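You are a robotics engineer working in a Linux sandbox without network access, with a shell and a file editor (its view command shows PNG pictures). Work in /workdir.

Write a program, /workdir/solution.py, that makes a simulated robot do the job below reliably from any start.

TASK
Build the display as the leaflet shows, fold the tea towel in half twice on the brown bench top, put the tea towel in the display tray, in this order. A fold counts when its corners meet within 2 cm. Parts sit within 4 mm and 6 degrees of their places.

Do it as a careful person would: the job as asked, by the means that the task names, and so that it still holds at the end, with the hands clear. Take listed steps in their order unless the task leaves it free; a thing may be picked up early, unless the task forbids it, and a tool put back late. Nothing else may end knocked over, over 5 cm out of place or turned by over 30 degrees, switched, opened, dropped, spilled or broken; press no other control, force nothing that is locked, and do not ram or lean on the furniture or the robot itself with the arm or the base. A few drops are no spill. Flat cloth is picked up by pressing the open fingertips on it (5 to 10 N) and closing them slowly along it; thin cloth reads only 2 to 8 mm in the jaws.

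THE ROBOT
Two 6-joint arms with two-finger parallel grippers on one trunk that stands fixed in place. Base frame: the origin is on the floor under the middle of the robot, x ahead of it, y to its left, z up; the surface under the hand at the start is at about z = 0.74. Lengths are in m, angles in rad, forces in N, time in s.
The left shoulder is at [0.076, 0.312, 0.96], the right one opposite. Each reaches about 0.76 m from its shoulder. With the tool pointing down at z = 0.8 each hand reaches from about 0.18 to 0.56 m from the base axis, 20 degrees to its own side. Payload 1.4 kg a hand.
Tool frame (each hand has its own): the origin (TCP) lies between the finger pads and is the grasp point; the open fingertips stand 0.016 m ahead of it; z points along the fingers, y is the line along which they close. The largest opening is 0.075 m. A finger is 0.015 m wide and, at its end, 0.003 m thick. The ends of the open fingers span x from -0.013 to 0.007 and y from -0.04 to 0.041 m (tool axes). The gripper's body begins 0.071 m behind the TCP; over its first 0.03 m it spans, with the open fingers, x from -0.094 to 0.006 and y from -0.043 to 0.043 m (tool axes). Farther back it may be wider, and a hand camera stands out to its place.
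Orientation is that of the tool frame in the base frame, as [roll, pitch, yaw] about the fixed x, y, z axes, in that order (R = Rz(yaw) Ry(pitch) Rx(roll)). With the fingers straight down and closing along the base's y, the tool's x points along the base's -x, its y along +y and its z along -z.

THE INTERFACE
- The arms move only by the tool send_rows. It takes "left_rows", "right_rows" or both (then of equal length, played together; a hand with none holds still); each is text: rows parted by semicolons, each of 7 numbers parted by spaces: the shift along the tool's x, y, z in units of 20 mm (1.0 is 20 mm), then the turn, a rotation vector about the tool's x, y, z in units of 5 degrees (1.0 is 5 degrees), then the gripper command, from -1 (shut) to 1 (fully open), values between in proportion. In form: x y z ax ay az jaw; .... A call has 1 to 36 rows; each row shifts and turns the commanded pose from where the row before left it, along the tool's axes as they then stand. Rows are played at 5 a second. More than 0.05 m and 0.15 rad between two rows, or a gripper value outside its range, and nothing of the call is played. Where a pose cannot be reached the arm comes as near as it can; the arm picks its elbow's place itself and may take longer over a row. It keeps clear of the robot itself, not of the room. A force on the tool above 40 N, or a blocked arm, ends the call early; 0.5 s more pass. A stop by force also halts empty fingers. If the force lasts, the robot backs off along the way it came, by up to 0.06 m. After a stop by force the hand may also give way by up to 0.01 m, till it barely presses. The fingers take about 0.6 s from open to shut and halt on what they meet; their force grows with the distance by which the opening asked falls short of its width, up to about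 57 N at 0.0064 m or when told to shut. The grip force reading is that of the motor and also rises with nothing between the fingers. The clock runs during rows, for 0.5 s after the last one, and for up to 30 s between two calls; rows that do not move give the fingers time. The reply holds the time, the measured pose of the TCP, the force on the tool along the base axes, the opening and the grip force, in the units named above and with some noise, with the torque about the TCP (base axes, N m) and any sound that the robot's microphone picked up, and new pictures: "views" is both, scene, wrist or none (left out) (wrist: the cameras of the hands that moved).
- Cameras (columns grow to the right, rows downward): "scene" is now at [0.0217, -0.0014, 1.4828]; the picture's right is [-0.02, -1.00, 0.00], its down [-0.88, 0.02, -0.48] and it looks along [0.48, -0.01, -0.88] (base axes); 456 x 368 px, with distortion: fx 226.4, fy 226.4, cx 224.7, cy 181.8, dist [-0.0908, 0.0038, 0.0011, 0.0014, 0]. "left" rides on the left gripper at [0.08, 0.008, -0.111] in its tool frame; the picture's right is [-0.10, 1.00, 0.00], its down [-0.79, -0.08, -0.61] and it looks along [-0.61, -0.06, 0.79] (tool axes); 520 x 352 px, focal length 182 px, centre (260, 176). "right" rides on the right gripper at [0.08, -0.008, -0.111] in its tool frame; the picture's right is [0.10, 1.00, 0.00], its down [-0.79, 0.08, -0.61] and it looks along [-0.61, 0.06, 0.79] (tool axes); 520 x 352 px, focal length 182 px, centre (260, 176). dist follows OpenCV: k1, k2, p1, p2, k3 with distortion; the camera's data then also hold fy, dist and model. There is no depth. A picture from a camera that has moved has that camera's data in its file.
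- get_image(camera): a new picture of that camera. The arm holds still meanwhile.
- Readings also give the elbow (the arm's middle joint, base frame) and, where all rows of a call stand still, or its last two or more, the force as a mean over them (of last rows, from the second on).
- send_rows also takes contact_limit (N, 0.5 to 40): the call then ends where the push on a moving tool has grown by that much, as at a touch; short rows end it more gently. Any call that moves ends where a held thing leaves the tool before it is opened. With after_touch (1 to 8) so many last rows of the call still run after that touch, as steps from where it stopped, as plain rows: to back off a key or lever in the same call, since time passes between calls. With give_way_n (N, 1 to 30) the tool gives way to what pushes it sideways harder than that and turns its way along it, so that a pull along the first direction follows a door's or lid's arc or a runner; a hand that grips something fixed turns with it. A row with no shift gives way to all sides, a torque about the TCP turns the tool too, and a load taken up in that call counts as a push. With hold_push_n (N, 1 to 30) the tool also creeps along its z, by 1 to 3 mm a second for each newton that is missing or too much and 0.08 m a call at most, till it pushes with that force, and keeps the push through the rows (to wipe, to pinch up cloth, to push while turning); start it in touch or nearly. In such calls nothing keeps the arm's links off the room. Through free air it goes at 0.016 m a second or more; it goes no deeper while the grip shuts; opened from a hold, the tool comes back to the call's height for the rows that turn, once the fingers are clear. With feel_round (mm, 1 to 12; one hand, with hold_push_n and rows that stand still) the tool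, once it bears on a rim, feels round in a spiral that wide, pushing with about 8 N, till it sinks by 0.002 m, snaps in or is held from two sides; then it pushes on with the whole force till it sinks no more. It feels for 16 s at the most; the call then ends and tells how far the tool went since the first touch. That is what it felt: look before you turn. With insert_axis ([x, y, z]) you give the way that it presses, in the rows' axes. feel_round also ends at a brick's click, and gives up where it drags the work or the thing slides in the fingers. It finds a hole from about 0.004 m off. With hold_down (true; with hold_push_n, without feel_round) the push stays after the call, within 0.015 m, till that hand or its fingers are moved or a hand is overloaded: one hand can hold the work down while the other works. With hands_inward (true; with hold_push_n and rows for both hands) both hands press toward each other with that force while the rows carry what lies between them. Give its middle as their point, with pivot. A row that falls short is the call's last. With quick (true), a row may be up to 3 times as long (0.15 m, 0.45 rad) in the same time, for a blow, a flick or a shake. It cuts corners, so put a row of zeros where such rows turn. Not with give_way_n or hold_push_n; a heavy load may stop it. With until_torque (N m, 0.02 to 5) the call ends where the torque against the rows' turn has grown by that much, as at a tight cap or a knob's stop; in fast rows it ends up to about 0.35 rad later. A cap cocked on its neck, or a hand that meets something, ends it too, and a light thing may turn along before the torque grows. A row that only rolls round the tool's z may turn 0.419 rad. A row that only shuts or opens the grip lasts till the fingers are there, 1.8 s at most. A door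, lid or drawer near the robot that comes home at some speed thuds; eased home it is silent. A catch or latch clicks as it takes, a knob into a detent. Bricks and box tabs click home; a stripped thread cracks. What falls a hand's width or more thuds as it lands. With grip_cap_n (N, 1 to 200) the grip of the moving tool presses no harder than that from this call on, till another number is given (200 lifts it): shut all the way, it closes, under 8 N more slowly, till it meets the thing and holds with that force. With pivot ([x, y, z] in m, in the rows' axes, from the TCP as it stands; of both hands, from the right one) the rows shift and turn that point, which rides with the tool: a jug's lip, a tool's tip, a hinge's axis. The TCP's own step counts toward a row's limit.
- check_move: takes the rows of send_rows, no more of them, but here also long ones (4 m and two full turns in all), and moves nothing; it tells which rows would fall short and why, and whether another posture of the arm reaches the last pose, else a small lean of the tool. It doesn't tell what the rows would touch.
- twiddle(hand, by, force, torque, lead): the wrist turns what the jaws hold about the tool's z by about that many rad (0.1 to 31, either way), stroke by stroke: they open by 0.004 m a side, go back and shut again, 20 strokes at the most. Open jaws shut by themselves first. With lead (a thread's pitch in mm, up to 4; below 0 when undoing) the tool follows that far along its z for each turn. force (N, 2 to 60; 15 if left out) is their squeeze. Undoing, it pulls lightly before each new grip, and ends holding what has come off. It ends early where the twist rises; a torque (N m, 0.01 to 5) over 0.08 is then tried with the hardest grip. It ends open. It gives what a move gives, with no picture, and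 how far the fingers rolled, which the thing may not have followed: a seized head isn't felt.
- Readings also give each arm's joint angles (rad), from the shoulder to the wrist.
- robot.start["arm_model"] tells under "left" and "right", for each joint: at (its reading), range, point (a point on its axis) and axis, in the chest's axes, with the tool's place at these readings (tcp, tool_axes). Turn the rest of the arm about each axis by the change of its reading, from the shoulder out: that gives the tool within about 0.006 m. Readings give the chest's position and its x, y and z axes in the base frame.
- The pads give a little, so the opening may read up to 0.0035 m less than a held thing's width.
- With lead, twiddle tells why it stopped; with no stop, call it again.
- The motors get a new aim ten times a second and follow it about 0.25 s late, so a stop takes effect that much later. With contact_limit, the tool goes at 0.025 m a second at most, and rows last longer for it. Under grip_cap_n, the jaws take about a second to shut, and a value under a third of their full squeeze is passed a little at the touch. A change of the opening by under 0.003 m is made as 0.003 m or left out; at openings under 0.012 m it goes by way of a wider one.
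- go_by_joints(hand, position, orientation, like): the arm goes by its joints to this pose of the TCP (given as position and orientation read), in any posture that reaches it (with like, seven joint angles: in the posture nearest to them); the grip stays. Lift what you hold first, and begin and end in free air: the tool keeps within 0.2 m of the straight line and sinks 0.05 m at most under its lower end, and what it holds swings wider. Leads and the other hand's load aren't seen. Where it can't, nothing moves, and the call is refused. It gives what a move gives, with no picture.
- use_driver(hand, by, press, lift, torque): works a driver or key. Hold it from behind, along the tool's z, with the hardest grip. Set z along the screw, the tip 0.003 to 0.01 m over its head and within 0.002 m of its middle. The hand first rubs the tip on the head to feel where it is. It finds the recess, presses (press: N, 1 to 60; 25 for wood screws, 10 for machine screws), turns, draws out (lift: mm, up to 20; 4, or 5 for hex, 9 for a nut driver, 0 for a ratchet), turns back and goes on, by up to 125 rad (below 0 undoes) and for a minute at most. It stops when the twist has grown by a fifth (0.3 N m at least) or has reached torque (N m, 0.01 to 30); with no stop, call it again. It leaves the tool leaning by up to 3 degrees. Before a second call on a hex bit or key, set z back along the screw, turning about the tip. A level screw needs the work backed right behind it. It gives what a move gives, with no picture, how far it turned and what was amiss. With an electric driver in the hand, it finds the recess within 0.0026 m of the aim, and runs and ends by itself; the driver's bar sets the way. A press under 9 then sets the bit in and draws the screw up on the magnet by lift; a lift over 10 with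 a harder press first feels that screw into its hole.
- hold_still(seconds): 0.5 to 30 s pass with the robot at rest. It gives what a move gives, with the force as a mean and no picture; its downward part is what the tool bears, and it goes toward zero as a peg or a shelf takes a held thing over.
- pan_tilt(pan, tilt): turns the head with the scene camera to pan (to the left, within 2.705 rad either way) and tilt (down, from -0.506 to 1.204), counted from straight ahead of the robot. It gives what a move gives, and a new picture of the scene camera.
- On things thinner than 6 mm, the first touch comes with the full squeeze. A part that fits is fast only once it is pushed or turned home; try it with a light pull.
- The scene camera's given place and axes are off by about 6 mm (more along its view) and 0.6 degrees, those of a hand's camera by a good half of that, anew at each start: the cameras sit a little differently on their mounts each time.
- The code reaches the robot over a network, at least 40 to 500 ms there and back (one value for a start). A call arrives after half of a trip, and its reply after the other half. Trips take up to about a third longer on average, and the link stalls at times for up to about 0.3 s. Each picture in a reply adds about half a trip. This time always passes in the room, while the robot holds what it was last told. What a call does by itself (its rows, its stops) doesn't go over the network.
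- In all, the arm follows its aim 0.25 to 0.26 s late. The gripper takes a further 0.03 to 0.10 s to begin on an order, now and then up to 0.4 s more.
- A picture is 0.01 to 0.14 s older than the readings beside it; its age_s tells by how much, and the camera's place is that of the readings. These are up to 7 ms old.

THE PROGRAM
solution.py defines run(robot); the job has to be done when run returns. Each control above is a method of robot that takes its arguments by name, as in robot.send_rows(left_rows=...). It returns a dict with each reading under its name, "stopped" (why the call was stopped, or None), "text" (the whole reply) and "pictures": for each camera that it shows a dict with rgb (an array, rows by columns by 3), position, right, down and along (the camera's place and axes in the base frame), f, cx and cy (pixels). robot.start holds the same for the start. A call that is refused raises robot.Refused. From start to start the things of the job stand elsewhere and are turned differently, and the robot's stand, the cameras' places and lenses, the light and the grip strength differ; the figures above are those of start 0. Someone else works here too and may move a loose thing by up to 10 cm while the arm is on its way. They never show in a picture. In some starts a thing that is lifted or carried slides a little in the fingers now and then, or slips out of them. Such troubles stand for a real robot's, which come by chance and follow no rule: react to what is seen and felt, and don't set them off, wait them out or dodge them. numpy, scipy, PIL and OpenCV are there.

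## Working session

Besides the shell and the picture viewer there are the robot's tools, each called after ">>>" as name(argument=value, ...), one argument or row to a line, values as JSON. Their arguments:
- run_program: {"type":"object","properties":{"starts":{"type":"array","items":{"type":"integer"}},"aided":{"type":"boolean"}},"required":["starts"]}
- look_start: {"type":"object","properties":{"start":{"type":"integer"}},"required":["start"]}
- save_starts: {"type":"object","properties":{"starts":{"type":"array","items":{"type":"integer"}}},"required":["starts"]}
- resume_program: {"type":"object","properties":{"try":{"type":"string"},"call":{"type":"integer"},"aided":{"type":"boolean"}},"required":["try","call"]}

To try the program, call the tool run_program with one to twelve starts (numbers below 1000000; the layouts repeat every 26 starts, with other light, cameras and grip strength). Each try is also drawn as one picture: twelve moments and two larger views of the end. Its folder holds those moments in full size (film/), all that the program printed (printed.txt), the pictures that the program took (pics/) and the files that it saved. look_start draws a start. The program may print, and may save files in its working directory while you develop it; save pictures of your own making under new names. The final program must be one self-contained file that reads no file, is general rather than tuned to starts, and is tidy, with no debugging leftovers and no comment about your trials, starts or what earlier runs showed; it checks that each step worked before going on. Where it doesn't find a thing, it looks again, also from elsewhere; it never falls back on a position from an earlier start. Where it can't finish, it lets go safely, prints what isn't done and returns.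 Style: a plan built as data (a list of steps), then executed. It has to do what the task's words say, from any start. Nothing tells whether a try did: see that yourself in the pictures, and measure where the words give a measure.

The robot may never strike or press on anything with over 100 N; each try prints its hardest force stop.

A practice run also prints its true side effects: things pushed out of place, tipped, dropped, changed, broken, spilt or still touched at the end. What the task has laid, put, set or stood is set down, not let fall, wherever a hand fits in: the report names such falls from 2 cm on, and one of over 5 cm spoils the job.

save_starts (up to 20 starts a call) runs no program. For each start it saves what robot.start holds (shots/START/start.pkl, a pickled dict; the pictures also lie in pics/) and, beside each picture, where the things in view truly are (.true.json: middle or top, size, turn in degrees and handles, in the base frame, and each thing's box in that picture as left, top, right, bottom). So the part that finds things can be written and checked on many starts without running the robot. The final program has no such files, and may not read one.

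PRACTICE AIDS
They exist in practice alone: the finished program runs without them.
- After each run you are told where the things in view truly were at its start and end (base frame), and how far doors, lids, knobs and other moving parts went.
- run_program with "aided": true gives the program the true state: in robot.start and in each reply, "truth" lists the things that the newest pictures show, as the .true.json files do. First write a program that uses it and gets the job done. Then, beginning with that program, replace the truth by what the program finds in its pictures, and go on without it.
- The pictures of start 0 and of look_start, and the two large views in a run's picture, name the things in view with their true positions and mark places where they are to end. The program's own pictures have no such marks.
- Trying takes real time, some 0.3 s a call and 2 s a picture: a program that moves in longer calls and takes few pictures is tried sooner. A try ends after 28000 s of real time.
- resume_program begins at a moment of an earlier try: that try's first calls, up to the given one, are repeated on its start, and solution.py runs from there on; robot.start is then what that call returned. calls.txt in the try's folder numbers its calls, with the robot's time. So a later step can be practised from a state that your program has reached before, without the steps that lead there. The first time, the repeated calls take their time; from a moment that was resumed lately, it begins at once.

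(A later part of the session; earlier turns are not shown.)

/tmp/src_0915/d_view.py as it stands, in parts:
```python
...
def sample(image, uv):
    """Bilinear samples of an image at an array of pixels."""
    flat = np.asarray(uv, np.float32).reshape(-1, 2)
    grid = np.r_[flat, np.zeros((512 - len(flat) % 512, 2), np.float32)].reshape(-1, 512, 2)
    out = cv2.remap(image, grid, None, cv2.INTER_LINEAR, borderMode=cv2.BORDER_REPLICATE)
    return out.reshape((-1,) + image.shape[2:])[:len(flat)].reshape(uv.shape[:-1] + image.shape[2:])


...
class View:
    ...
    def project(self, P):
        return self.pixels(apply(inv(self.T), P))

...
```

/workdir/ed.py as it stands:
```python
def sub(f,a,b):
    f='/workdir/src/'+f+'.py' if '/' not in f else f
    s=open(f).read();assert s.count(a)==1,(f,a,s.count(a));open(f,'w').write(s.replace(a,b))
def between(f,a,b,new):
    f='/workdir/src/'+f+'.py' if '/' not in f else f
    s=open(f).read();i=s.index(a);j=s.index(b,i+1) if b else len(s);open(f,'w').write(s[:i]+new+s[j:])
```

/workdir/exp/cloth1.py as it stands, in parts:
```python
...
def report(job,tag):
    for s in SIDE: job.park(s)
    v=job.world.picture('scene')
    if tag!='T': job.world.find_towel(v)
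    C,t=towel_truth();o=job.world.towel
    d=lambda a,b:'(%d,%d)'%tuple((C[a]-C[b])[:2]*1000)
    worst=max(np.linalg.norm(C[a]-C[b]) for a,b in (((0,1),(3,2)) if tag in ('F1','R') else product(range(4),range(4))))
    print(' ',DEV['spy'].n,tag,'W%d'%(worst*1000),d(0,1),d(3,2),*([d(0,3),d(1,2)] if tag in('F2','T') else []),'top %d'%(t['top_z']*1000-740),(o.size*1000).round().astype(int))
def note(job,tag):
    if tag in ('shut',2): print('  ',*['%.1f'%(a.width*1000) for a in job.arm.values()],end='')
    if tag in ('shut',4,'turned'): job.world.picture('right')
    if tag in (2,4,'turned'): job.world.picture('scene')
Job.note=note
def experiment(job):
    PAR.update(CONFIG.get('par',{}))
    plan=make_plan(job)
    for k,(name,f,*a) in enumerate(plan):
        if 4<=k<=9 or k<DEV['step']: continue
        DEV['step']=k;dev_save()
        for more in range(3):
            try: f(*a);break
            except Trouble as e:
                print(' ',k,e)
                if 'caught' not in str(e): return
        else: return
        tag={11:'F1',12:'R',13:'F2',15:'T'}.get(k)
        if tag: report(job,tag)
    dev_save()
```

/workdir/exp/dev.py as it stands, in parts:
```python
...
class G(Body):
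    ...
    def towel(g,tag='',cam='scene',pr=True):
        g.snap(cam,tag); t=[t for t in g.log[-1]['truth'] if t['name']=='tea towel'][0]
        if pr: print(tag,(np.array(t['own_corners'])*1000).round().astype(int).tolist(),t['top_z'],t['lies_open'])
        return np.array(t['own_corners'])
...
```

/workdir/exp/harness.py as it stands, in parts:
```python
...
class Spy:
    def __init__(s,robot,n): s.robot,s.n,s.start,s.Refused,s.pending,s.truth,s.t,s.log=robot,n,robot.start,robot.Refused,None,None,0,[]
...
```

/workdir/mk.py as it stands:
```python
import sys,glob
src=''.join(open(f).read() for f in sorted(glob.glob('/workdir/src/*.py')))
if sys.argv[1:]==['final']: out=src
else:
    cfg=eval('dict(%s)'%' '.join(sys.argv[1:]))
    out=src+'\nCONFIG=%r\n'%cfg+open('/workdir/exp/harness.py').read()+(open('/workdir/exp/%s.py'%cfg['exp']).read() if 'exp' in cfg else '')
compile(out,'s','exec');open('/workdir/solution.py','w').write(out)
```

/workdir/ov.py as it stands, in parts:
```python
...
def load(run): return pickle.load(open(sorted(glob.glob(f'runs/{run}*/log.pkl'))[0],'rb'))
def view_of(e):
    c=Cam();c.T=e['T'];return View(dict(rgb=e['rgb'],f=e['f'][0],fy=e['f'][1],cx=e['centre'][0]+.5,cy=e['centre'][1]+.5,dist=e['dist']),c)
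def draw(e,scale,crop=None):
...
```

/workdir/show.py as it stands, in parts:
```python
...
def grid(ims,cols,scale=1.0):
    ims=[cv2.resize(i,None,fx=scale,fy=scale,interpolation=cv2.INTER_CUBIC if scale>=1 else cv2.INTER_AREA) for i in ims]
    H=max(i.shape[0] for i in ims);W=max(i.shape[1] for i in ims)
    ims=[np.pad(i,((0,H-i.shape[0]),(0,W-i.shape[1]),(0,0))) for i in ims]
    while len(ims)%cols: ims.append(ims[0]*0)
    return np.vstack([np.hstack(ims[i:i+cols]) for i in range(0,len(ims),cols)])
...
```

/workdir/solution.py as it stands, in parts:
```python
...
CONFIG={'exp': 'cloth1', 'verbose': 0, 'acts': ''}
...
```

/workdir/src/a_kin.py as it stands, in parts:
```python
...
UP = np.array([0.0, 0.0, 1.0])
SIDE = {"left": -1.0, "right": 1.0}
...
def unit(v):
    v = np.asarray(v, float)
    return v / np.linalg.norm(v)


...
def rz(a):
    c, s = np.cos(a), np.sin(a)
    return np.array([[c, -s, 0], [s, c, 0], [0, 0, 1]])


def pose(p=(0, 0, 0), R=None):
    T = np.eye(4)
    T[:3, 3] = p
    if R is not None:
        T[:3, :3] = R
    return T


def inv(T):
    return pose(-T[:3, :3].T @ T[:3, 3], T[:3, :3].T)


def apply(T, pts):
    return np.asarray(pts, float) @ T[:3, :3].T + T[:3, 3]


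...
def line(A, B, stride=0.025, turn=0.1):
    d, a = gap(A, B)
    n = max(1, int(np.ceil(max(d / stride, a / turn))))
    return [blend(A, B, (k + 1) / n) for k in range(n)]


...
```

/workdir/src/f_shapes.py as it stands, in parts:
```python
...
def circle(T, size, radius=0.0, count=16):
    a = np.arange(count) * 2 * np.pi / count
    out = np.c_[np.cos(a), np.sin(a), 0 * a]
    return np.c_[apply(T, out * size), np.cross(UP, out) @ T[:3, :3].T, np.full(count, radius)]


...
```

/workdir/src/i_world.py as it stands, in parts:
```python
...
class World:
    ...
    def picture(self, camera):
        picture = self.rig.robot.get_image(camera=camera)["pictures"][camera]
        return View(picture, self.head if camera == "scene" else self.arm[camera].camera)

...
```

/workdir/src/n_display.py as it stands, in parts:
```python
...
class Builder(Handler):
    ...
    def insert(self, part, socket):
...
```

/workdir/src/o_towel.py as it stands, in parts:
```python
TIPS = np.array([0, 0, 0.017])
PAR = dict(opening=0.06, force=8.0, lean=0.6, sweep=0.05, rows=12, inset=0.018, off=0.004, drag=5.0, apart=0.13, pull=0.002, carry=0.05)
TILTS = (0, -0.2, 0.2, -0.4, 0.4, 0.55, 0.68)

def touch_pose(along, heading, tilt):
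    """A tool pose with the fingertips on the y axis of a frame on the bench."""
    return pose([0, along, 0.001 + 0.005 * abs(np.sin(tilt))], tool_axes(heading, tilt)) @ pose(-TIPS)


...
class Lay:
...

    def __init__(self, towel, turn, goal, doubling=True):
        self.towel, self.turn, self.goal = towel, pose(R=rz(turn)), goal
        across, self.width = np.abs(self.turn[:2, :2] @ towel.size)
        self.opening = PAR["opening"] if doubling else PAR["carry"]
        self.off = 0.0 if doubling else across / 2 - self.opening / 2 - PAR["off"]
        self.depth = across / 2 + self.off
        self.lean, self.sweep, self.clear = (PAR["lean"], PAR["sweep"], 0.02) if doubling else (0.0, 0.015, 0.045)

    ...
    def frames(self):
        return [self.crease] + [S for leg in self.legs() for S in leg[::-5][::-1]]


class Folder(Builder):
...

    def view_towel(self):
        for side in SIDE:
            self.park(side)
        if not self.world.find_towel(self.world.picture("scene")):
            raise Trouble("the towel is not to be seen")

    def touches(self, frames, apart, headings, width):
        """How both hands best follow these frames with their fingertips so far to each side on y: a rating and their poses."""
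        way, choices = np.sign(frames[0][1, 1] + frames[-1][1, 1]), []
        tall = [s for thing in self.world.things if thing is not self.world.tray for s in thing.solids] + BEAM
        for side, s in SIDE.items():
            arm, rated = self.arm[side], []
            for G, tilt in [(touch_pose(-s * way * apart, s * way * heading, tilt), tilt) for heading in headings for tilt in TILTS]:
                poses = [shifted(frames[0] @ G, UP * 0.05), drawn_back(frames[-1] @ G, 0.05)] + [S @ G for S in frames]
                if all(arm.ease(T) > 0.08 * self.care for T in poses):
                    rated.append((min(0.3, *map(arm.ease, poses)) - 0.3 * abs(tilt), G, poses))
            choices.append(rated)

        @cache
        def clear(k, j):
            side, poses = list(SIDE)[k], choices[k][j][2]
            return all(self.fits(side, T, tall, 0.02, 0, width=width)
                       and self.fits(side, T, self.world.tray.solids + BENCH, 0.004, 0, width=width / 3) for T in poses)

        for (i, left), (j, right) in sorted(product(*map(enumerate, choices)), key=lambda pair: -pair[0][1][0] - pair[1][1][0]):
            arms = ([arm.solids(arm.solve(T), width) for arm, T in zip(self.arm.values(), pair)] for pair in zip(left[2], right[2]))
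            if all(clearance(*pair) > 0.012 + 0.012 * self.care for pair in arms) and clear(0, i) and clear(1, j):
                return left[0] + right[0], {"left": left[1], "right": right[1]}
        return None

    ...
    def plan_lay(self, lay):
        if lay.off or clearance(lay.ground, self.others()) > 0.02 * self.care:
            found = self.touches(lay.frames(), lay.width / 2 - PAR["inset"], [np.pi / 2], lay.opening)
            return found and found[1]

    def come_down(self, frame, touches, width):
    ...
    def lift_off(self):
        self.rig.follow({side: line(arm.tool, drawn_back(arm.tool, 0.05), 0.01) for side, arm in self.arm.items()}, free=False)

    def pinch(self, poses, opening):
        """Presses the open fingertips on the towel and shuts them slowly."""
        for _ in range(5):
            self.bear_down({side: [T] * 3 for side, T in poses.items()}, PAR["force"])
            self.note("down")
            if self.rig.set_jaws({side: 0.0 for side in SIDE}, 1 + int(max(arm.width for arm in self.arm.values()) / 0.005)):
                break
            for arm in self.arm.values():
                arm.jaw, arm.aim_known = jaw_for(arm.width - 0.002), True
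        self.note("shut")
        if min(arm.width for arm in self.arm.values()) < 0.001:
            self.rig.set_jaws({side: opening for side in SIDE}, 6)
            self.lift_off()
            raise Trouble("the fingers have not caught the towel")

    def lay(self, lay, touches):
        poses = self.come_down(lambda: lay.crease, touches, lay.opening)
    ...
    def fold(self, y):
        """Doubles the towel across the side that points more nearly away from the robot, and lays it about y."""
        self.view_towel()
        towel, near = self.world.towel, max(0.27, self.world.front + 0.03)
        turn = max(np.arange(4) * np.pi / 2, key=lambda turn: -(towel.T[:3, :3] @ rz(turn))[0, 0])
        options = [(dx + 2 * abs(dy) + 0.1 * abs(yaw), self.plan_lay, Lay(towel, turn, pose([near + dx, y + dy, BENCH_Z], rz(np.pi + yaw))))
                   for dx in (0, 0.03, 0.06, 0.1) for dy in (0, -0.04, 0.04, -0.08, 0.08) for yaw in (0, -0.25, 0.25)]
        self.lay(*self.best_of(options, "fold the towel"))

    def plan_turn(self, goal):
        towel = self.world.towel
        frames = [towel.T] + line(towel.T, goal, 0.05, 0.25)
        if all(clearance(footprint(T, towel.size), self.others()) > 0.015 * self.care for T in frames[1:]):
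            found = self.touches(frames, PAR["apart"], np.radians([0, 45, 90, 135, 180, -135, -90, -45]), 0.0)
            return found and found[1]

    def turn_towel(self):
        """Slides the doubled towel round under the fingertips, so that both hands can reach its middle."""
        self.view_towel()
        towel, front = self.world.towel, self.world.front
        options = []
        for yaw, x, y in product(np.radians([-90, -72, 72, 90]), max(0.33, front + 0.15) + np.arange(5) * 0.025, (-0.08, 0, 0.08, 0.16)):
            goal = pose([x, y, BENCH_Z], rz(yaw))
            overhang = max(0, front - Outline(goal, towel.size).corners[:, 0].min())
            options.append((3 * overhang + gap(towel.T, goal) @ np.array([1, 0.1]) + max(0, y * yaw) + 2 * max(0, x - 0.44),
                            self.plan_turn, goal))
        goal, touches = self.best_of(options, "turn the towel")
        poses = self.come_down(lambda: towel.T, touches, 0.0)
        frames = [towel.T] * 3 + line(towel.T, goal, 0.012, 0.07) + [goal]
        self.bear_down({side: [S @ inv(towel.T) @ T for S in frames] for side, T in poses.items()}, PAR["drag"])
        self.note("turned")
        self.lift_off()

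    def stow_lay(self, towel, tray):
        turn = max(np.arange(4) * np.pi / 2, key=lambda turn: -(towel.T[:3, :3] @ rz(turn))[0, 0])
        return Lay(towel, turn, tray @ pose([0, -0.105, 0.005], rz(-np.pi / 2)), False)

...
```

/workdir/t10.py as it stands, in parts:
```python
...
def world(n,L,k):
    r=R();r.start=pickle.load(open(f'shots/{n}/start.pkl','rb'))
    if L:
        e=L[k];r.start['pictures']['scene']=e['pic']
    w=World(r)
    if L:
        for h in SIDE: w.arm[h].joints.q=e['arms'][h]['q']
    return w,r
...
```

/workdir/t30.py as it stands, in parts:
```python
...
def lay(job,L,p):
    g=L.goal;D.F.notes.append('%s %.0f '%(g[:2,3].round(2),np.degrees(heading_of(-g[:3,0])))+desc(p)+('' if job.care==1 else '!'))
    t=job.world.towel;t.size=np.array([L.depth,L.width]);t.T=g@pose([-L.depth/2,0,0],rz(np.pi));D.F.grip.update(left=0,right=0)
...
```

```bash
cd /workdir && cat > /tmp/e.py <<'EOF'
import sys;sys.path.insert(0,'/workdir')
from ed import *
f='o_towel'
sub(f,'pull=0.002, carry=0.05)','pull=0.002, carry=0.05, inset2=0.04, inset3=0.014, force2=8.0, upright=1.5, opening2=0.06, pace=0.005)')
sub(f,'''    def __init__(self, towel, turn, goal, doubling=True):
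        self.towel, self.turn, self.goal = towel, pose(R=rz(turn)), goal
''','''    def __init__(self, towel, turn, goal, loose, doubling=True):
        self.towel, self.turn, self.goal = towel, pose(R=rz(turn)), goal
        self.loose = np.sign(loose @ (towel.T @ self.turn)[:3, 1])
''')
sub(f,'self.opening = PAR["opening"] if doubling','self.opening = PAR["opening2" if self.loose else "opening"] if doubling')
sub(f,'''    def touches(self, frames, apart, headings, width):
        """How both hands best follow these frames with their fingertips so far to each side on y: a rating and their poses."""
''','''    def touches(self, frames, ends, headings, width):
        """How both hands best follow these frames: their poses there. `ends` gives, for each end of y, how far out
        the fingertips go and what a tilt costs."""
''')
sub(f,'''            arm, rated = self.arm[side], []
            for G, tilt in [(touch_pose(-s * way * apart, s * way * heading, tilt), tilt) for heading in headings for tilt in TILTS]:
''','''            arm, rated, (out, cost) = self.arm[side], [], ends[-s * way]
            for G, tilt in [(touch_pose(-s * way * out, s * way * heading, tilt), tilt) for heading in headings for tilt in TILTS]:
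''')
sub(f,'- 0.3 * abs(tilt), G, poses))','- cost * abs(tilt), G, poses))')
sub(f,'return left[0] + right[0], {"left": left[1], "right": right[1]}','return {"left": left[1], "right": right[1]}')
sub(f,'''            found = self.touches(lay.frames(), lay.width / 2 - PAR["inset"], [np.pi / 2], lay.opening)
            return found and found[1]
''','''            insets = {0: (PAR["inset"], 0.3), 1: (PAR["inset2"], PAR["upright"]), -1: (PAR["inset3"], 0.2)}
            ends = {end: (lay.width / 2 - insets[end * lay.loose][0], insets[end * lay.loose][1]) for end in (1, -1)}
            return self.touches(lay.frames(), ends, [np.pi / 2], lay.opening)
''')
sub(f,'''            found = self.touches(frames, PAR["apart"], np.radians([0, 45, 90, 135, 180, -135, -90, -45]), 0.0)
            return found and found[1]
''','''            return self.touches(frames, dict.fromkeys((1, -1), (PAR["apart"], 0.3)), np.radians(np.arange(0, 360, 45)), 0.0)
''')
sub(f,'''    def view_towel(self):''','''    loose = np.zeros(3)

    def view_towel(self):''')
sub(f,'''rz(np.pi + yaw))))''','''rz(np.pi + yaw)), self.loose))''')
sub(f,'rz(-np.pi / 2)), False)','rz(-np.pi / 2)), self.loose, False)')
sub(f,'''        self.lift_off()
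        self.note("off")
''','''        self.lift_off()
        self.loose = lay.goal[:3, 1] * lay.loose if lay.loose else -lay.goal[:3, 0]
        self.note("off")
''')
sub(f,'''        self.note("turned")
''','''        self.loose = (goal @ inv(towel.T))[:3, :3] @ self.loose
        self.note("turned")
''')
sub(f,'''poses.items()}, PAR["force"])''','''poses.items()}, PAR["force2" if self.loose.any() else "force"])''')
sub(f,'/ 0.005)):','/ PAR["pace"])):')
sub(f,'TILTS = (0, -0.2, 0.2, -0.4, 0.4, 0.55, 0.68)','TILTS = (0, -0.2, 0.15, -0.4, 0.3, 0.45, 0.58, 0.68, 0.75)')
EOF
python3 /tmp/e.py; cat t30.py
```

```text
from dry import *
import dry as D,os
World.find_towel=lambda w,v:True
World.trace_towel=lambda w,v:None
desc=lambda p:' '.join('%s%.0f'%(h[0],np.degrees(np.arcsin(np.clip(G[2,0],-1,1)))*-1) for h,G in p.items())
def lay(job,L,p):
    g=L.goal;D.F.notes.append('%s %.0f '%(g[:2,3].round(2),np.degrees(heading_of(-g[:3,0])))+desc(p)+('' if job.care==1 else '!'))
    t=job.world.towel;t.size=np.array([L.depth,L.width]);t.T=g@pose([-L.depth/2,0,0],rz(np.pi));D.F.grip.update(left=0,right=0)
wrapm(Job,'lay',lambda j,*a:D.F.grip.update(left=.002,right=.002),lay)
b=Job.best_of
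def best(job,o,what):
    r=b(job,o,what);D.F.last=r
    if 'beside' in what: D.F.notes.append('%s %.0f'%(r[0][:2,3].round(2),np.degrees(heading_of(r[0][:3,0]))+90)+('' if job.care==1 else '!'))
    if 'turn' in what: D.F.notes.append('%s %.0f oh%.0f'%(r[0][:2,3].round(2),np.degrees(heading_of(r[0][:3,0])),100*(job.world.front-Outline(r[0],job.world.towel.size).corners[:,0].min()))+('' if job.care==1 else '!'))
    return r
Job.best_of=best
wrapm(Job,'turn_towel',after=lambda j:setattr(j.world.towel,'T',D.F.last[0]))
def plan(job):
    w=job.world;w.tray.put(None,job.building_place(),STANDING,STANDING)
    for name,f,*a in make_plan(job):
        if name.startswith('fit'): a[0].put(a[1].host,a[1].T,SEATED,SEATED)
    return make_plan(job)[10:]
D.make_plan=plan
if __name__=='__main__':
  for n in map(int,sys.argv[1:]): dry(n,0,0)
```

```bash
cd /workdir && sed -i 's/^def lay(job,L,p):/def lay(job,L,p):\n    job.loose = L.goal[:3, 1] * L.loose if L.loose else -L.goal[:3, 0]/' t30.py && export OMP_NUM_THREADS=1 && (timeout 500 python3 t30.py 0 1 2 > /tmp/a1 2>&1 & timeout 500 python3 t30.py 5 7 20 > /tmp/a2 2>&1; wait; cut -c1-330 /tmp/a1 /tmp/a2)
```

```text
0 | d | [0.34 0.11] -0 l-23 r0 | [0.48 0.08] -90 oh1 | [0.34 0.14] -0 l43 r39 | [ 0.42 -0.09] 0 d | [ 0.32 -0.09] -0 l43 r26 4s
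1 | d | [0.38 0.03] -0 l0 r0 | [0.52 0.  ] -90 oh6 | [0.38 0.14] -14 l26 r43 | [ 0.52 -0.14] 9 d | [ 0.41 -0.17] 9 l43 r17! 2s
2 | d | [ 0.34 -0.09] -0 l0 r-23 | [ 0.48 -0.08] 90 oh1 | [0.38 0.06] -0 l26 r43 | [ 0.42 -0.17] 0 d | [ 0.32 -0.17] 0 l33 r39 4s
5 | d | [ 0.34 -0.04] -14 l0 r-23 | [0.48 0.  ] -90 oh1 | [0.38 0.1 ] -14 l26 r43 | [ 0.42 -0.18] 0 d | [ 0.32 -0.18] 0 l43 r26 4s
7 | d | [0.34 0.06] -0 l-11 r0 | [0.43 0.  ] -90 oh6 | [0.34 0.14] -0 l43 r43 | [ 0.42 -0.09] 0 d | [ 0.32 -0.09] 0 l43 r26 2s
20 | d | [0.33 0.09] -0 l-23 r0 | [0.42 0.08] -90 oh8! | [0.33 0.14] -0 l43 r33 | [ 0.44 -0.09] 0 d | [ 0.34 -0.09] -0 l43 r26 2s
```

```bash
cd /workdir && python3 - <<'EOF'
import sys;sys.path.insert(0,'/workdir')
from ed import *
f='/workdir/exp/cloth1.py'
sub(f,"""    PAR.update(CONFIG.get('par',{}))
""","""    n=int(re.findall(r'start(\\d+)',os.getcwd())[0]);V=CONFIG.get('par',[{}]);V=V[n//26%len(V)];PAR.update(V);print(V)
    try: towel_steps(job)
    finally: look_away(job)
def look_away(job):
    job.rig.robot.pan_tilt(pan=2.6,tilt=-0.5)
def towel_steps(job):
""")
sub(f,"""    if tag in ('shut',4,'turned'): job.world.picture('right')
    if tag in (2,4,'turned'): job.world.picture('scene')
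""","""    if job.loose.any():
        if tag in ('shut',0,2): [job.world.picture(h) for h in SIDE]
        if tag in (2,): job.world.picture('scene')
""")
sub(f,"""        if tag: report(job,tag)
""","""        if tag and tag!='R' and report(job,tag)>0.04: return
""")
sub(f,"""astype(int))
def note""","""astype(int))
    return worst
def note""")
EOF
python3 mk.py "exp='cloth1',verbose=0,acts='',par=[dict(inset2=i,force2=f,opening2=o,pace=p) for i,f,o,p in ((.035,8,.06,.005),(.035,14,.06,.005),(.035,22,.06,.005),(.035,14,.075,.005),(.035,8,.075,.0025),(.035,4,.075,.005),(.05,12,.075,.005),(.025,18,.075,.0025))]"
```

```text
(no output)
```

>>> run_program(
  starts=[2,28,54,80,106,132,158,184],
  aided=true,
)

```text
start 2: the program ran to its end; ended at 312 s after 137 calls; force stops 0; side effects: none; picture: runs/031_start2/film.png
truly, at the start (base frame, m): display tray middle [0.507, -0.542, 0.754], turned 55.0 degrees; sign post middle [0.467, 0.33, 0.799], turned 172.0 degrees; sign post middle [0.46, 0.286, 0.799], turned 172.0 degrees; dark green sign middle [0.323, 0.237, 0.765], turned -122.0 degrees; cream label block middle [0.66, 0.181, 0.763], turned 156.0 degrees; little woven hoop middle [0.451, 0.221, 0.788], turned -98.0 degrees; tea towel middle [0.445, -0.09, 0.741], its own corners [[0.279, -0.323, 0.741], [0.596, -0.327, 0.745], [0.604, 0.135, 0.741], [0.287, 0.138, 0.741]], 100% lying open; brown bench top top [0.63, -0.1, 0.74], turned -90.0 degrees; display tray top [0.517, -0.549, 0.745], turned 55.0 degrees; post block middle [0.458, 0.271, 0.751], turned -98.0 degrees
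truly, at the end (base frame, m): tea towel middle [0.412, 0.018, 0.748], its own corners [[0.56, -0.013, 0.741], [0.522, 0.089, 0.745], [0.506, 0.123, 0.741], [0.496, -0.008, 0.741]], 33% lying open
{'inset2': 0.035, 'force2': 8, 'opening2': 0.06, 'pace': 0.005}
 [75 left]   2.2 2.2   2.2 2.2  88 F1 W11 (-8,-5) (0,-6) top 21 [159 467]
   2.2 9.0   2.2 4.2  136 F2 W146 (38,-102) (-10,-131) (64,-4) (16,-34) top 34 [252 215]
calls 137 sim 312s real 338s

start 28: the program ran to its end; ended at 337 s after 135 calls; force stops 0; side effects: none; picture: runs/031_start28/film.png
truly, at the start (base frame, m): display tray middle [0.507, -0.542, 0.754], turned 55.0 degrees; sign post middle [0.467, 0.33, 0.799], turned 172.0 degrees; sign post middle [0.46, 0.286, 0.799], turned 172.0 degrees; dark green sign middle [0.323, 0.237, 0.765], turned -122.0 degrees; cream label block middle [0.66, 0.181, 0.763], turned 156.0 degrees; little woven hoop middle [0.451, 0.221, 0.788], turned -98.0 degrees; tea towel middle [0.445, -0.09, 0.741], its own corners [[0.279, -0.323, 0.741], [0.596, -0.327, 0.745], [0.604, 0.135, 0.741], [0.287, 0.138, 0.741]], 100% lying open; brown bench top top [0.63, -0.1, 0.74], turned -90.0 degrees; display tray top [0.517, -0.549, 0.745], turned 55.0 degrees; post block middle [0.458, 0.271, 0.751], turned -98.0 degrees
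truly, at the end (base frame, m): display tray middle [0.434, -0.587, 0.754], turned -86.0 degrees; tea towel middle [0.421, 0.023, 0.752], its own corners [[0.57, 0.047, 0.741], [0.541, 0.098, 0.744], [0.521, 0.101, 0.741], [0.484, -0.005, 0.741]], 30% lying open
{'inset2': 0.035, 'force2': 14, 'opening2': 0.06, 'pace': 0.005}
   3.6 2.2   2.3 2.2  86 F1 W9 (-5,-5) (1,-5) top 21 [160 467]
   2.0 2.3   2.0 2.3  134 F2 W117 (28,-51) (-37,-106) (85,52) (20,-3) top 42 [239 178]
calls 135 sim 336s real 364s

start 54: the program ran to its end; ended at 312 s after 126 calls; force stops 0; side effects: none; picture: runs/031_start54/film.png
truly, at the start (base frame, m): display tray middle [0.507, -0.542, 0.754], turned 55.0 degrees; sign post middle [0.467, 0.33, 0.799], turned 172.0 degrees; sign post middle [0.46, 0.286, 0.799], turned 172.0 degrees; dark green sign middle [0.323, 0.237, 0.765], turned -122.0 degrees; cream label block middle [0.66, 0.181, 0.763], turned 156.0 degrees; little woven hoop middle [0.451, 0.221, 0.788], turned -98.0 degrees; tea towel middle [0.445, -0.09, 0.741], its own corners [[0.279, -0.323, 0.741], [0.596, -0.327, 0.745], [0.604, 0.135, 0.741], [0.287, 0.138, 0.741]], 100% lying open; brown bench top top [0.63, -0.1, 0.74], turned -90.0 degrees; display tray top [0.517, -0.549, 0.745], turned 55.0 degrees; post block middle [0.458, 0.271, 0.751], turned -98.0 degrees
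truly, at the end (base frame, m): display tray middle [0.443, -0.576, 0.754], turned -85.0 degrees; tea towel middle [0.392, 0.025, 0.749], its own corners [[0.547, 0.035, 0.741], [0.509, 0.113, 0.744], [0.482, 0.083, 0.741], [0.45, 0.044, 0.741]], 29% lying open
{'inset2': 0.035, 'force2': 22, 'opening2': 0.06, 'pace': 0.005}
   3.0 2.5   2.8 2.5  75 F1 W9 (-4,-5) (0,-6) top 21 [159 467]
 [105 left]   3.9 6.9   2.5 3.5  125 F2 W97 (38,-78) (-31,-39) (97,-8) (27,30) top 39 [253 183]
calls 126 sim 312s real 363s

start 80: the program ran to its end; ended at 344 s after 139 calls; force stops 0; side effects: none; picture: runs/031_start80/film.png
truly, at the start (base frame, m): display tray middle [0.507, -0.542, 0.754], turned 55.0 degrees; sign post middle [0.467, 0.33, 0.799], turned 172.0 degrees; sign post middle [0.46, 0.286, 0.799], turned 172.0 degrees; dark green sign middle [0.323, 0.237, 0.765], turned -122.0 degrees; cream label block middle [0.66, 0.181, 0.763], turned 156.0 degrees; little woven hoop middle [0.451, 0.221, 0.788], turned -98.0 degrees; tea towel middle [0.445, -0.09, 0.741], its own corners [[0.279, -0.323, 0.741], [0.596, -0.327, 0.745], [0.604, 0.135, 0.741], [0.287, 0.138, 0.741]], 100% lying open; brown bench top top [0.63, -0.1, 0.74], turned -90.0 degrees; display tray top [0.517, -0.549, 0.745], turned 55.0 degrees; post block middle [0.458, 0.271, 0.751], turned -98.0 degrees
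truly, at the end (base frame, m): tea towel middle [0.41, 0.043, 0.751], its own corners [[0.555, 0.065, 0.741], [0.549, 0.074, 0.746], [0.503, 0.115, 0.741], [0.517, 0.078, 0.741]], 30% lying open
{'inset2': 0.035, 'force2': 14, 'opening2': 0.075, 'pace': 0.005}
 [69 left]   2.1 2.1   2.2 2.2  82 F1 W9 (-4,-5) (1,-5) top 21 [159 468]
 [112 left] [114 left] [116 left] [117 left]   3.7 2.7   3.5 2.6  138 F2 W72 (6,-8) (14,-37) (38,-12) (46,-41) top 38 [238 180]
calls 139 sim 343s real 401s

start 106: the program ran to its end; ended at 398 s after 134 calls; force stops 0; side effects: none; picture: runs/031_start106/film.png
truly, at the start (base frame, m): display tray middle [0.508, -0.542, 0.754], turned 55.0 degrees; sign post middle [0.467, 0.33, 0.799], turned 172.0 degrees; sign post middle [0.46, 0.286, 0.799], turned 172.0 degrees; dark green sign middle [0.323, 0.238, 0.765], turned -122.0 degrees; cream label block middle [0.66, 0.181, 0.763], turned 156.0 degrees; little woven hoop middle [0.451, 0.222, 0.788], turned -98.0 degrees; tea towel middle [0.445, -0.09, 0.741], its own corners [[0.279, -0.323, 0.741], [0.596, -0.327, 0.745], [0.604, 0.135, 0.741], [0.287, 0.138, 0.741]], 100% lying open; brown bench top top [0.63, -0.1, 0.74], turned -90.0 degrees; display tray top [0.518, -0.549, 0.745], turned 55.0 degrees; post block middle [0.458, 0.271, 0.751], turned -98.0 degrees
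truly, at the end (base frame, m): tea towel middle [0.416, 0.033, 0.747], its own corners [[0.556, 0.067, 0.741], [0.541, 0.082, 0.747], [0.505, 0.117, 0.741], [0.53, 0.082, 0.741]], 31% lying open
{'inset2': 0.035, 'force2': 8, 'opening2': 0.075, 'pace': 0.0025}
   2.2 2.2   2.2 2.2  85 F1 W10 (-3,-7) (1,-7) top 21 [161 467]
 [113 left]   11.5 3.4   3.0 3.3  133 F2 W71 (15,-15) (25,-35) (26,-15) (36,-35) top 32 [236 192]
calls 134 sim 398s real 444s

start 132: the program ran to its end; ended at 359 s after 155 calls; force stops 0; side effects: none; picture: runs/031_start132/film.png
truly, at the start (base frame, m): display tray middle [0.508, -0.542, 0.754], turned 55.0 degrees; sign post middle [0.467, 0.33, 0.799], turned 172.0 degrees; sign post middle [0.46, 0.286, 0.799], turned 172.0 degrees; dark green sign middle [0.323, 0.238, 0.765], turned -122.0 degrees; cream label block middle [0.66, 0.181, 0.763], turned 156.0 degrees; little woven hoop middle [0.451, 0.222, 0.788], turned -98.0 degrees; tea towel middle [0.445, -0.09, 0.741], its own corners [[0.279, -0.323, 0.741], [0.596, -0.327, 0.745], [0.604, 0.135, 0.741], [0.287, 0.138, 0.741]], 100% lying open; brown bench top top [0.63, -0.1, 0.74], turned -90.0 degrees; display tray top [0.518, -0.549, 0.745], turned 55.0 degrees; post block middle [0.458, 0.271, 0.751], turned -98.0 degrees
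truly, at the end (base frame, m): display tray middle [0.441, -0.584, 0.754], turned -86.0 degrees; tea towel middle [0.407, 0.037, 0.747], its own corners [[0.56, 0.078, 0.741], [0.544, 0.088, 0.749], [0.489, 0.095, 0.741], [0.511, 0.086, 0.741]], 28% lying open
{'inset2': 0.035, 'force2': 4, 'opening2': 0.075, 'pace': 0.005}
 [91 left] [92 left]   2.2 2.2   2.2 2.2  106 F1 W11 (-8,-5) (0,-5) top 21 [162 469]
   4.1 4.4   4.1 2.6  154 F2 W73 (16,-9) (22,-9) (49,-7) (55,-7) top 46 [241 165]
calls 155 sim 359s real 377s

start 158: the program ran to its end; ended at 376 s after 142 calls; force stops 0; side effects: none; picture: runs/031_start158/film.png
truly, at the start (base frame, m): display tray middle [0.507, -0.542, 0.754], turned 55.0 degrees; sign post middle [0.467, 0.33, 0.799], turned 172.0 degrees; sign post middle [0.46, 0.286, 0.799], turned 172.0 degrees; dark green sign middle [0.323, 0.237, 0.765], turned -122.0 degrees; cream label block middle [0.66, 0.181, 0.763], turned 156.0 degrees; little woven hoop middle [0.451, 0.221, 0.788], turned -98.0 degrees; tea towel middle [0.445, -0.09, 0.741], its own corners [[0.279, -0.323, 0.741], [0.596, -0.327, 0.745], [0.604, 0.135, 0.741], [0.287, 0.138, 0.741]], 100% lying open; brown bench top top [0.63, -0.1, 0.74], turned -90.0 degrees; display tray top [0.517, -0.549, 0.745], turned 55.0 degrees; post block middle [0.458, 0.271, 0.751], turned -98.0 degrees
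truly, at the end (base frame, m): display tray middle [0.445, -0.596, 0.754], turned -86.0 degrees; tea towel middle [0.416, 0.036, 0.749], its own corners [[0.561, 0.053, 0.741], [0.544, 0.084, 0.745], [0.517, 0.104, 0.741], [0.521, 0.093, 0.743]], 29% lying open
{'inset2': 0.05, 'force2': 12, 'opening2': 0.075, 'pace': 0.005}
   5.8 2.0   2.4 2.0  93 F1 W9 (-4,-6) (0,-7) top 20 [160 468]
   3.4 7.1   3.4 2.7  141 F2 W67 (17,-31) (4,-10) (40,-40) (27,-19) top 35 [238 174]
calls 142 sim 376s real 397s

start 184: the program ran to its end; ended at 337 s after 134 calls; force stops 0; side effects: none; picture: runs/031_start184/film.png
truly, at the start (base frame, m): display tray middle [0.507, -0.542, 0.754], turned 55.0 degrees; sign post middle [0.467, 0.33, 0.799], turned 172.0 degrees; sign post middle [0.46, 0.286, 0.799], turned 172.0 degrees; dark green sign middle [0.323, 0.237, 0.765], turned -122.0 degrees; cream label block middle [0.66, 0.181, 0.763], turned 156.0 degrees; little woven hoop middle [0.451, 0.221, 0.788], turned -98.0 degrees; tea towel middle [0.445, -0.09, 0.741], its own corners [[0.279, -0.323, 0.741], [0.596, -0.327, 0.745], [0.604, 0.135, 0.741], [0.287, 0.138, 0.741]], 100% lying open; brown bench top top [0.63, -0.1, 0.74], turned -90.0 degrees; display tray top [0.517, -0.549, 0.745], turned 55.0 degrees; post block middle [0.458, 0.271, 0.751], turned -98.0 degrees
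truly, at the end (base frame, m): little woven hoop middle [0.451, 0.221, 0.788], turned -98.0 degrees; tea towel middle [0.385, 0.034, 0.75], its own corners [[0.529, 0.045, 0.741], [0.525, 0.055, 0.746], [0.481, 0.091, 0.741], [0.495, 0.077, 0.741]], 29% lying open
{'inset2': 0.025, 'force2': 18, 'opening2': 0.075, 'pace': 0.0025}
 [70 left]   2.1 2.3   2.3 2.3  83 F1 W8 (-5,-4) (0,-5) top 21 [161 469]
 [113 left]   8.6 3.9   8.3 2.6  133 F2 W66 (4,-10) (14,-13) (34,-32) (44,-36) top 34 [242 179]
calls 134 sim 337s real 361s
```

```bash
cd /workdir && cat > t37.py <<'EOF'
from ov import *
os.environ['RAW']='1'
ims=[]
for r in sys.argv[1:]:
    L=load(r);rs=[e for e in L if e['cam']=='left'][-3:];sc=[e for e in L if e['cam']=='scene'][-2:]
    ims+=[draw(rs[0],1.2,(120,100,400,300)),draw(rs[1],1.2,(120,100,400,300)),draw(rs[2],1.2,(120,130,400,330)),draw(sc[0],2.4,(140,70,280,170)),draw(sc[1],2.4,(140,100,280,200))]
    for e in [e for e in L if e['cam']=='left'][-4:]:
        t=[t for t in e['truth'] if t['name']=='tea towel'][0]
        print(r[4:],e['n'],*[(apply(T,TIPS)*1000).round().astype(int) for h,(T,w) in e['tools'].items()],'|',*(np.array(t['own_corners'])*1000).astype(int))
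cv2.imwrite('v/a.png',grid(ims,5,1))
EOF
python3 t37.py 031_start106 031_start132 031_start158 031_start184
```

```text
start106 105 [492 -41 794] [ 471 -153  794] | [731 -66 741] [725 -61 747] [276  26 743] [284  25 741]
start106 116 [492 -52 746] [ 480 -147  742] | [707 -64 741] [695 -55 747] [301   1 743] [306   1 741]
start106 119 [492 -57 773] [ 472 -147  769] | [703 -88 741] [692 -79 747] [327  15 743] [326  12 741]
start106 123 [588  83 954] [579 -10 950] | [629  69 741] [623  98 757] [577 124 763] [608  98 752]
start132 128 [486 -40 790] [ 466 -152  796] | [718 -67 741] [715 -57 747] [273  31 743] [278  30 741]
start132 137 [488 -49 747] [ 467 -140  742] | [701 -72 741] [691 -61 746] [303   2 742] [306   4 741]
start132 140 [490 -50 770] [ 468 -139  769] | [697 -75 741] [686 -65 746] [307   2 742] [309   4 741]
start132 144 [578  86 956] [571  -7 951] | [611  81 741] [602  96 746] [553 102 766] [552  99 760]
start158 115 [483 -53 794] [ 475 -154  797] | [724 -44 741] [718 -37 747] [264  17 743] [271  17 741]
start158 124 [479 -65 744] [ 475 -145  742] | [696 -42 741] [684 -35 747] [290   6 743] [294   5 741]
start158 127 [483 -67 769] [ 470 -143  768] | [690 -59 741] [679 -51 746] [295   5 743] [300   4 741]
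start158 131 [586  70 958] [579 -10 955] | [608  63 741] [611  87 757] [580 117 763] [582 117 764]
start184 105 [488 -32 795] [ 487 -158  798] | [723 -21 741] [718 -16 747] [260  -9 743] [264  -9 741]
start184 116 [482 -34 742] [ 485 -146  741] | [690 -26 741] [680 -20 746] [290 -16 743] [291 -20 741]
start184 119 [485 -36 766] [ 483 -143  771] | [690 -62 741] [681 -55 746] [297 -10 743] [297 -14 741]
start184 123 [564  98 958] [551  -7 950] | [583  57 741] [586  79 755] [556 116 765] [574 113 766]
```

View /workdir/v/a.png

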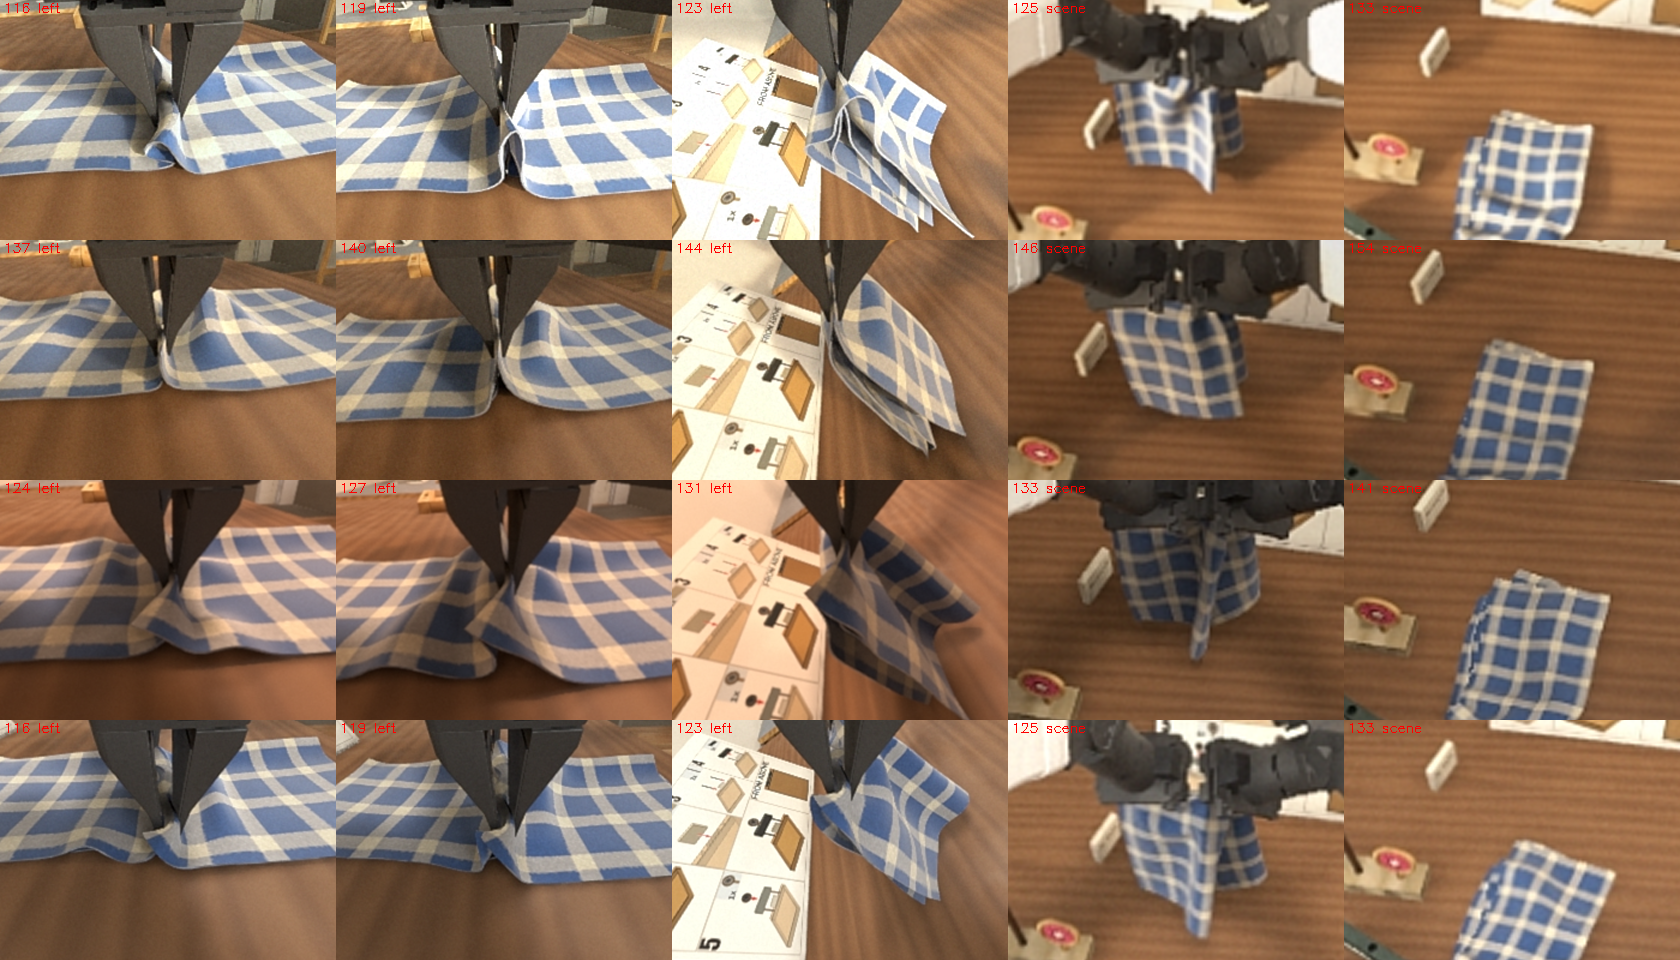

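```bash
cd /workdir && cat > t38.py <<'EOF'
from ov import *
ims=[]
def rect(e,C,size=(0.54,0.2),cell=0.0007):
    a,b=(C[0]+C[1])/2,(C[2]+C[3])/2;u=unit((a-b)*(1,1,0));v=np.cross(UP,u);c=(a+b)/2
    T=pose([*c[:2],0.744],np.column_stack([u,v,UP]))
    s=np.sign((np.mean([apply(t,TIPS) for t,w in e['tools'].values()],0)-c)@v) if e['cam']!='scene' else np.sign((e['towel'].mean(0)-c)@v)
    xs=np.arange(-size[0]/2,size[0]/2,cell);ys=s*(np.arange(0,size[1],cell)-0.02)
    P=apply(T,np.stack(np.meshgrid(xs,ys,[0]),-1)[:,:,0]);im=sample(e['rgb'].astype(np.float32),view_of(e).project(P))[:,:,::-1].astype(np.uint8).copy()
    px=lambda p:(int((apply(inv(T),p)[0]-xs[0])/cell),int((s*apply(inv(T),p)[1]+0.02)/cell))
    for p in C: cv2.circle(im,px(p),3,(0,0,255),-1)
    cv2.line(im,(len(xs)//2,0),(len(xs)//2,999),(0,0,255),1)
    for p in e['towel']: cv2.circle(im,px(p),3,(0,255,0),-1)
    cv2.putText(im,'%d %s'%(e['n'],e['cam']),(3,12),0,0.45,(0,0,255),1)
    print(e['n'],e['cam'],'centre error %.1f'%(apply(inv(T),e['towel'].mean(0))[0]*1000),end='; ')
    return im
for r in sys.argv[1:]:
    L=load(r);k=[i for i,e in enumerate(L) if e['cam']=='left'][-4]
    for e in L[k-1:k+2]:
        ims.append(rect(e,np.array([t for t in e['truth'] if t['name']=='tea towel'][0]['own_corners'])))
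    print()
cv2.imwrite('v/a.png',grid([ims[i] for i in (0,3,1,4,2,5)],2,1))
EOF
python3 t38.py 031_start132 031_start158 031_start106 031_start184 031_start2 031_start28 031_start54 031_start80
```

```text
124 scene centre error -3.7; 128 left centre error 0.6; 129 right centre error -5.9; 
111 scene centre error -5.0; 115 left centre error -1.0; 116 right centre error -10.8; 
101 scene centre error -6.4; 105 left centre error -3.6; 106 right centre error -11.6; 
101 scene centre error -5.1; 105 left centre error -1.6; 106 right centre error -12.7; 
106 scene centre error -4.6; 110 left centre error -3.8; 111 right centre error -7.8; 
104 scene centre error -7.0; 108 left centre error -4.2; 109 right centre error -11.0; 
93 scene centre error -5.6; 97 left centre error -2.6; 98 right centre error -10.2; 
100 scene centre error -5.0; 104 left centre error -0.9; 105 right centre error -8.8; 
```

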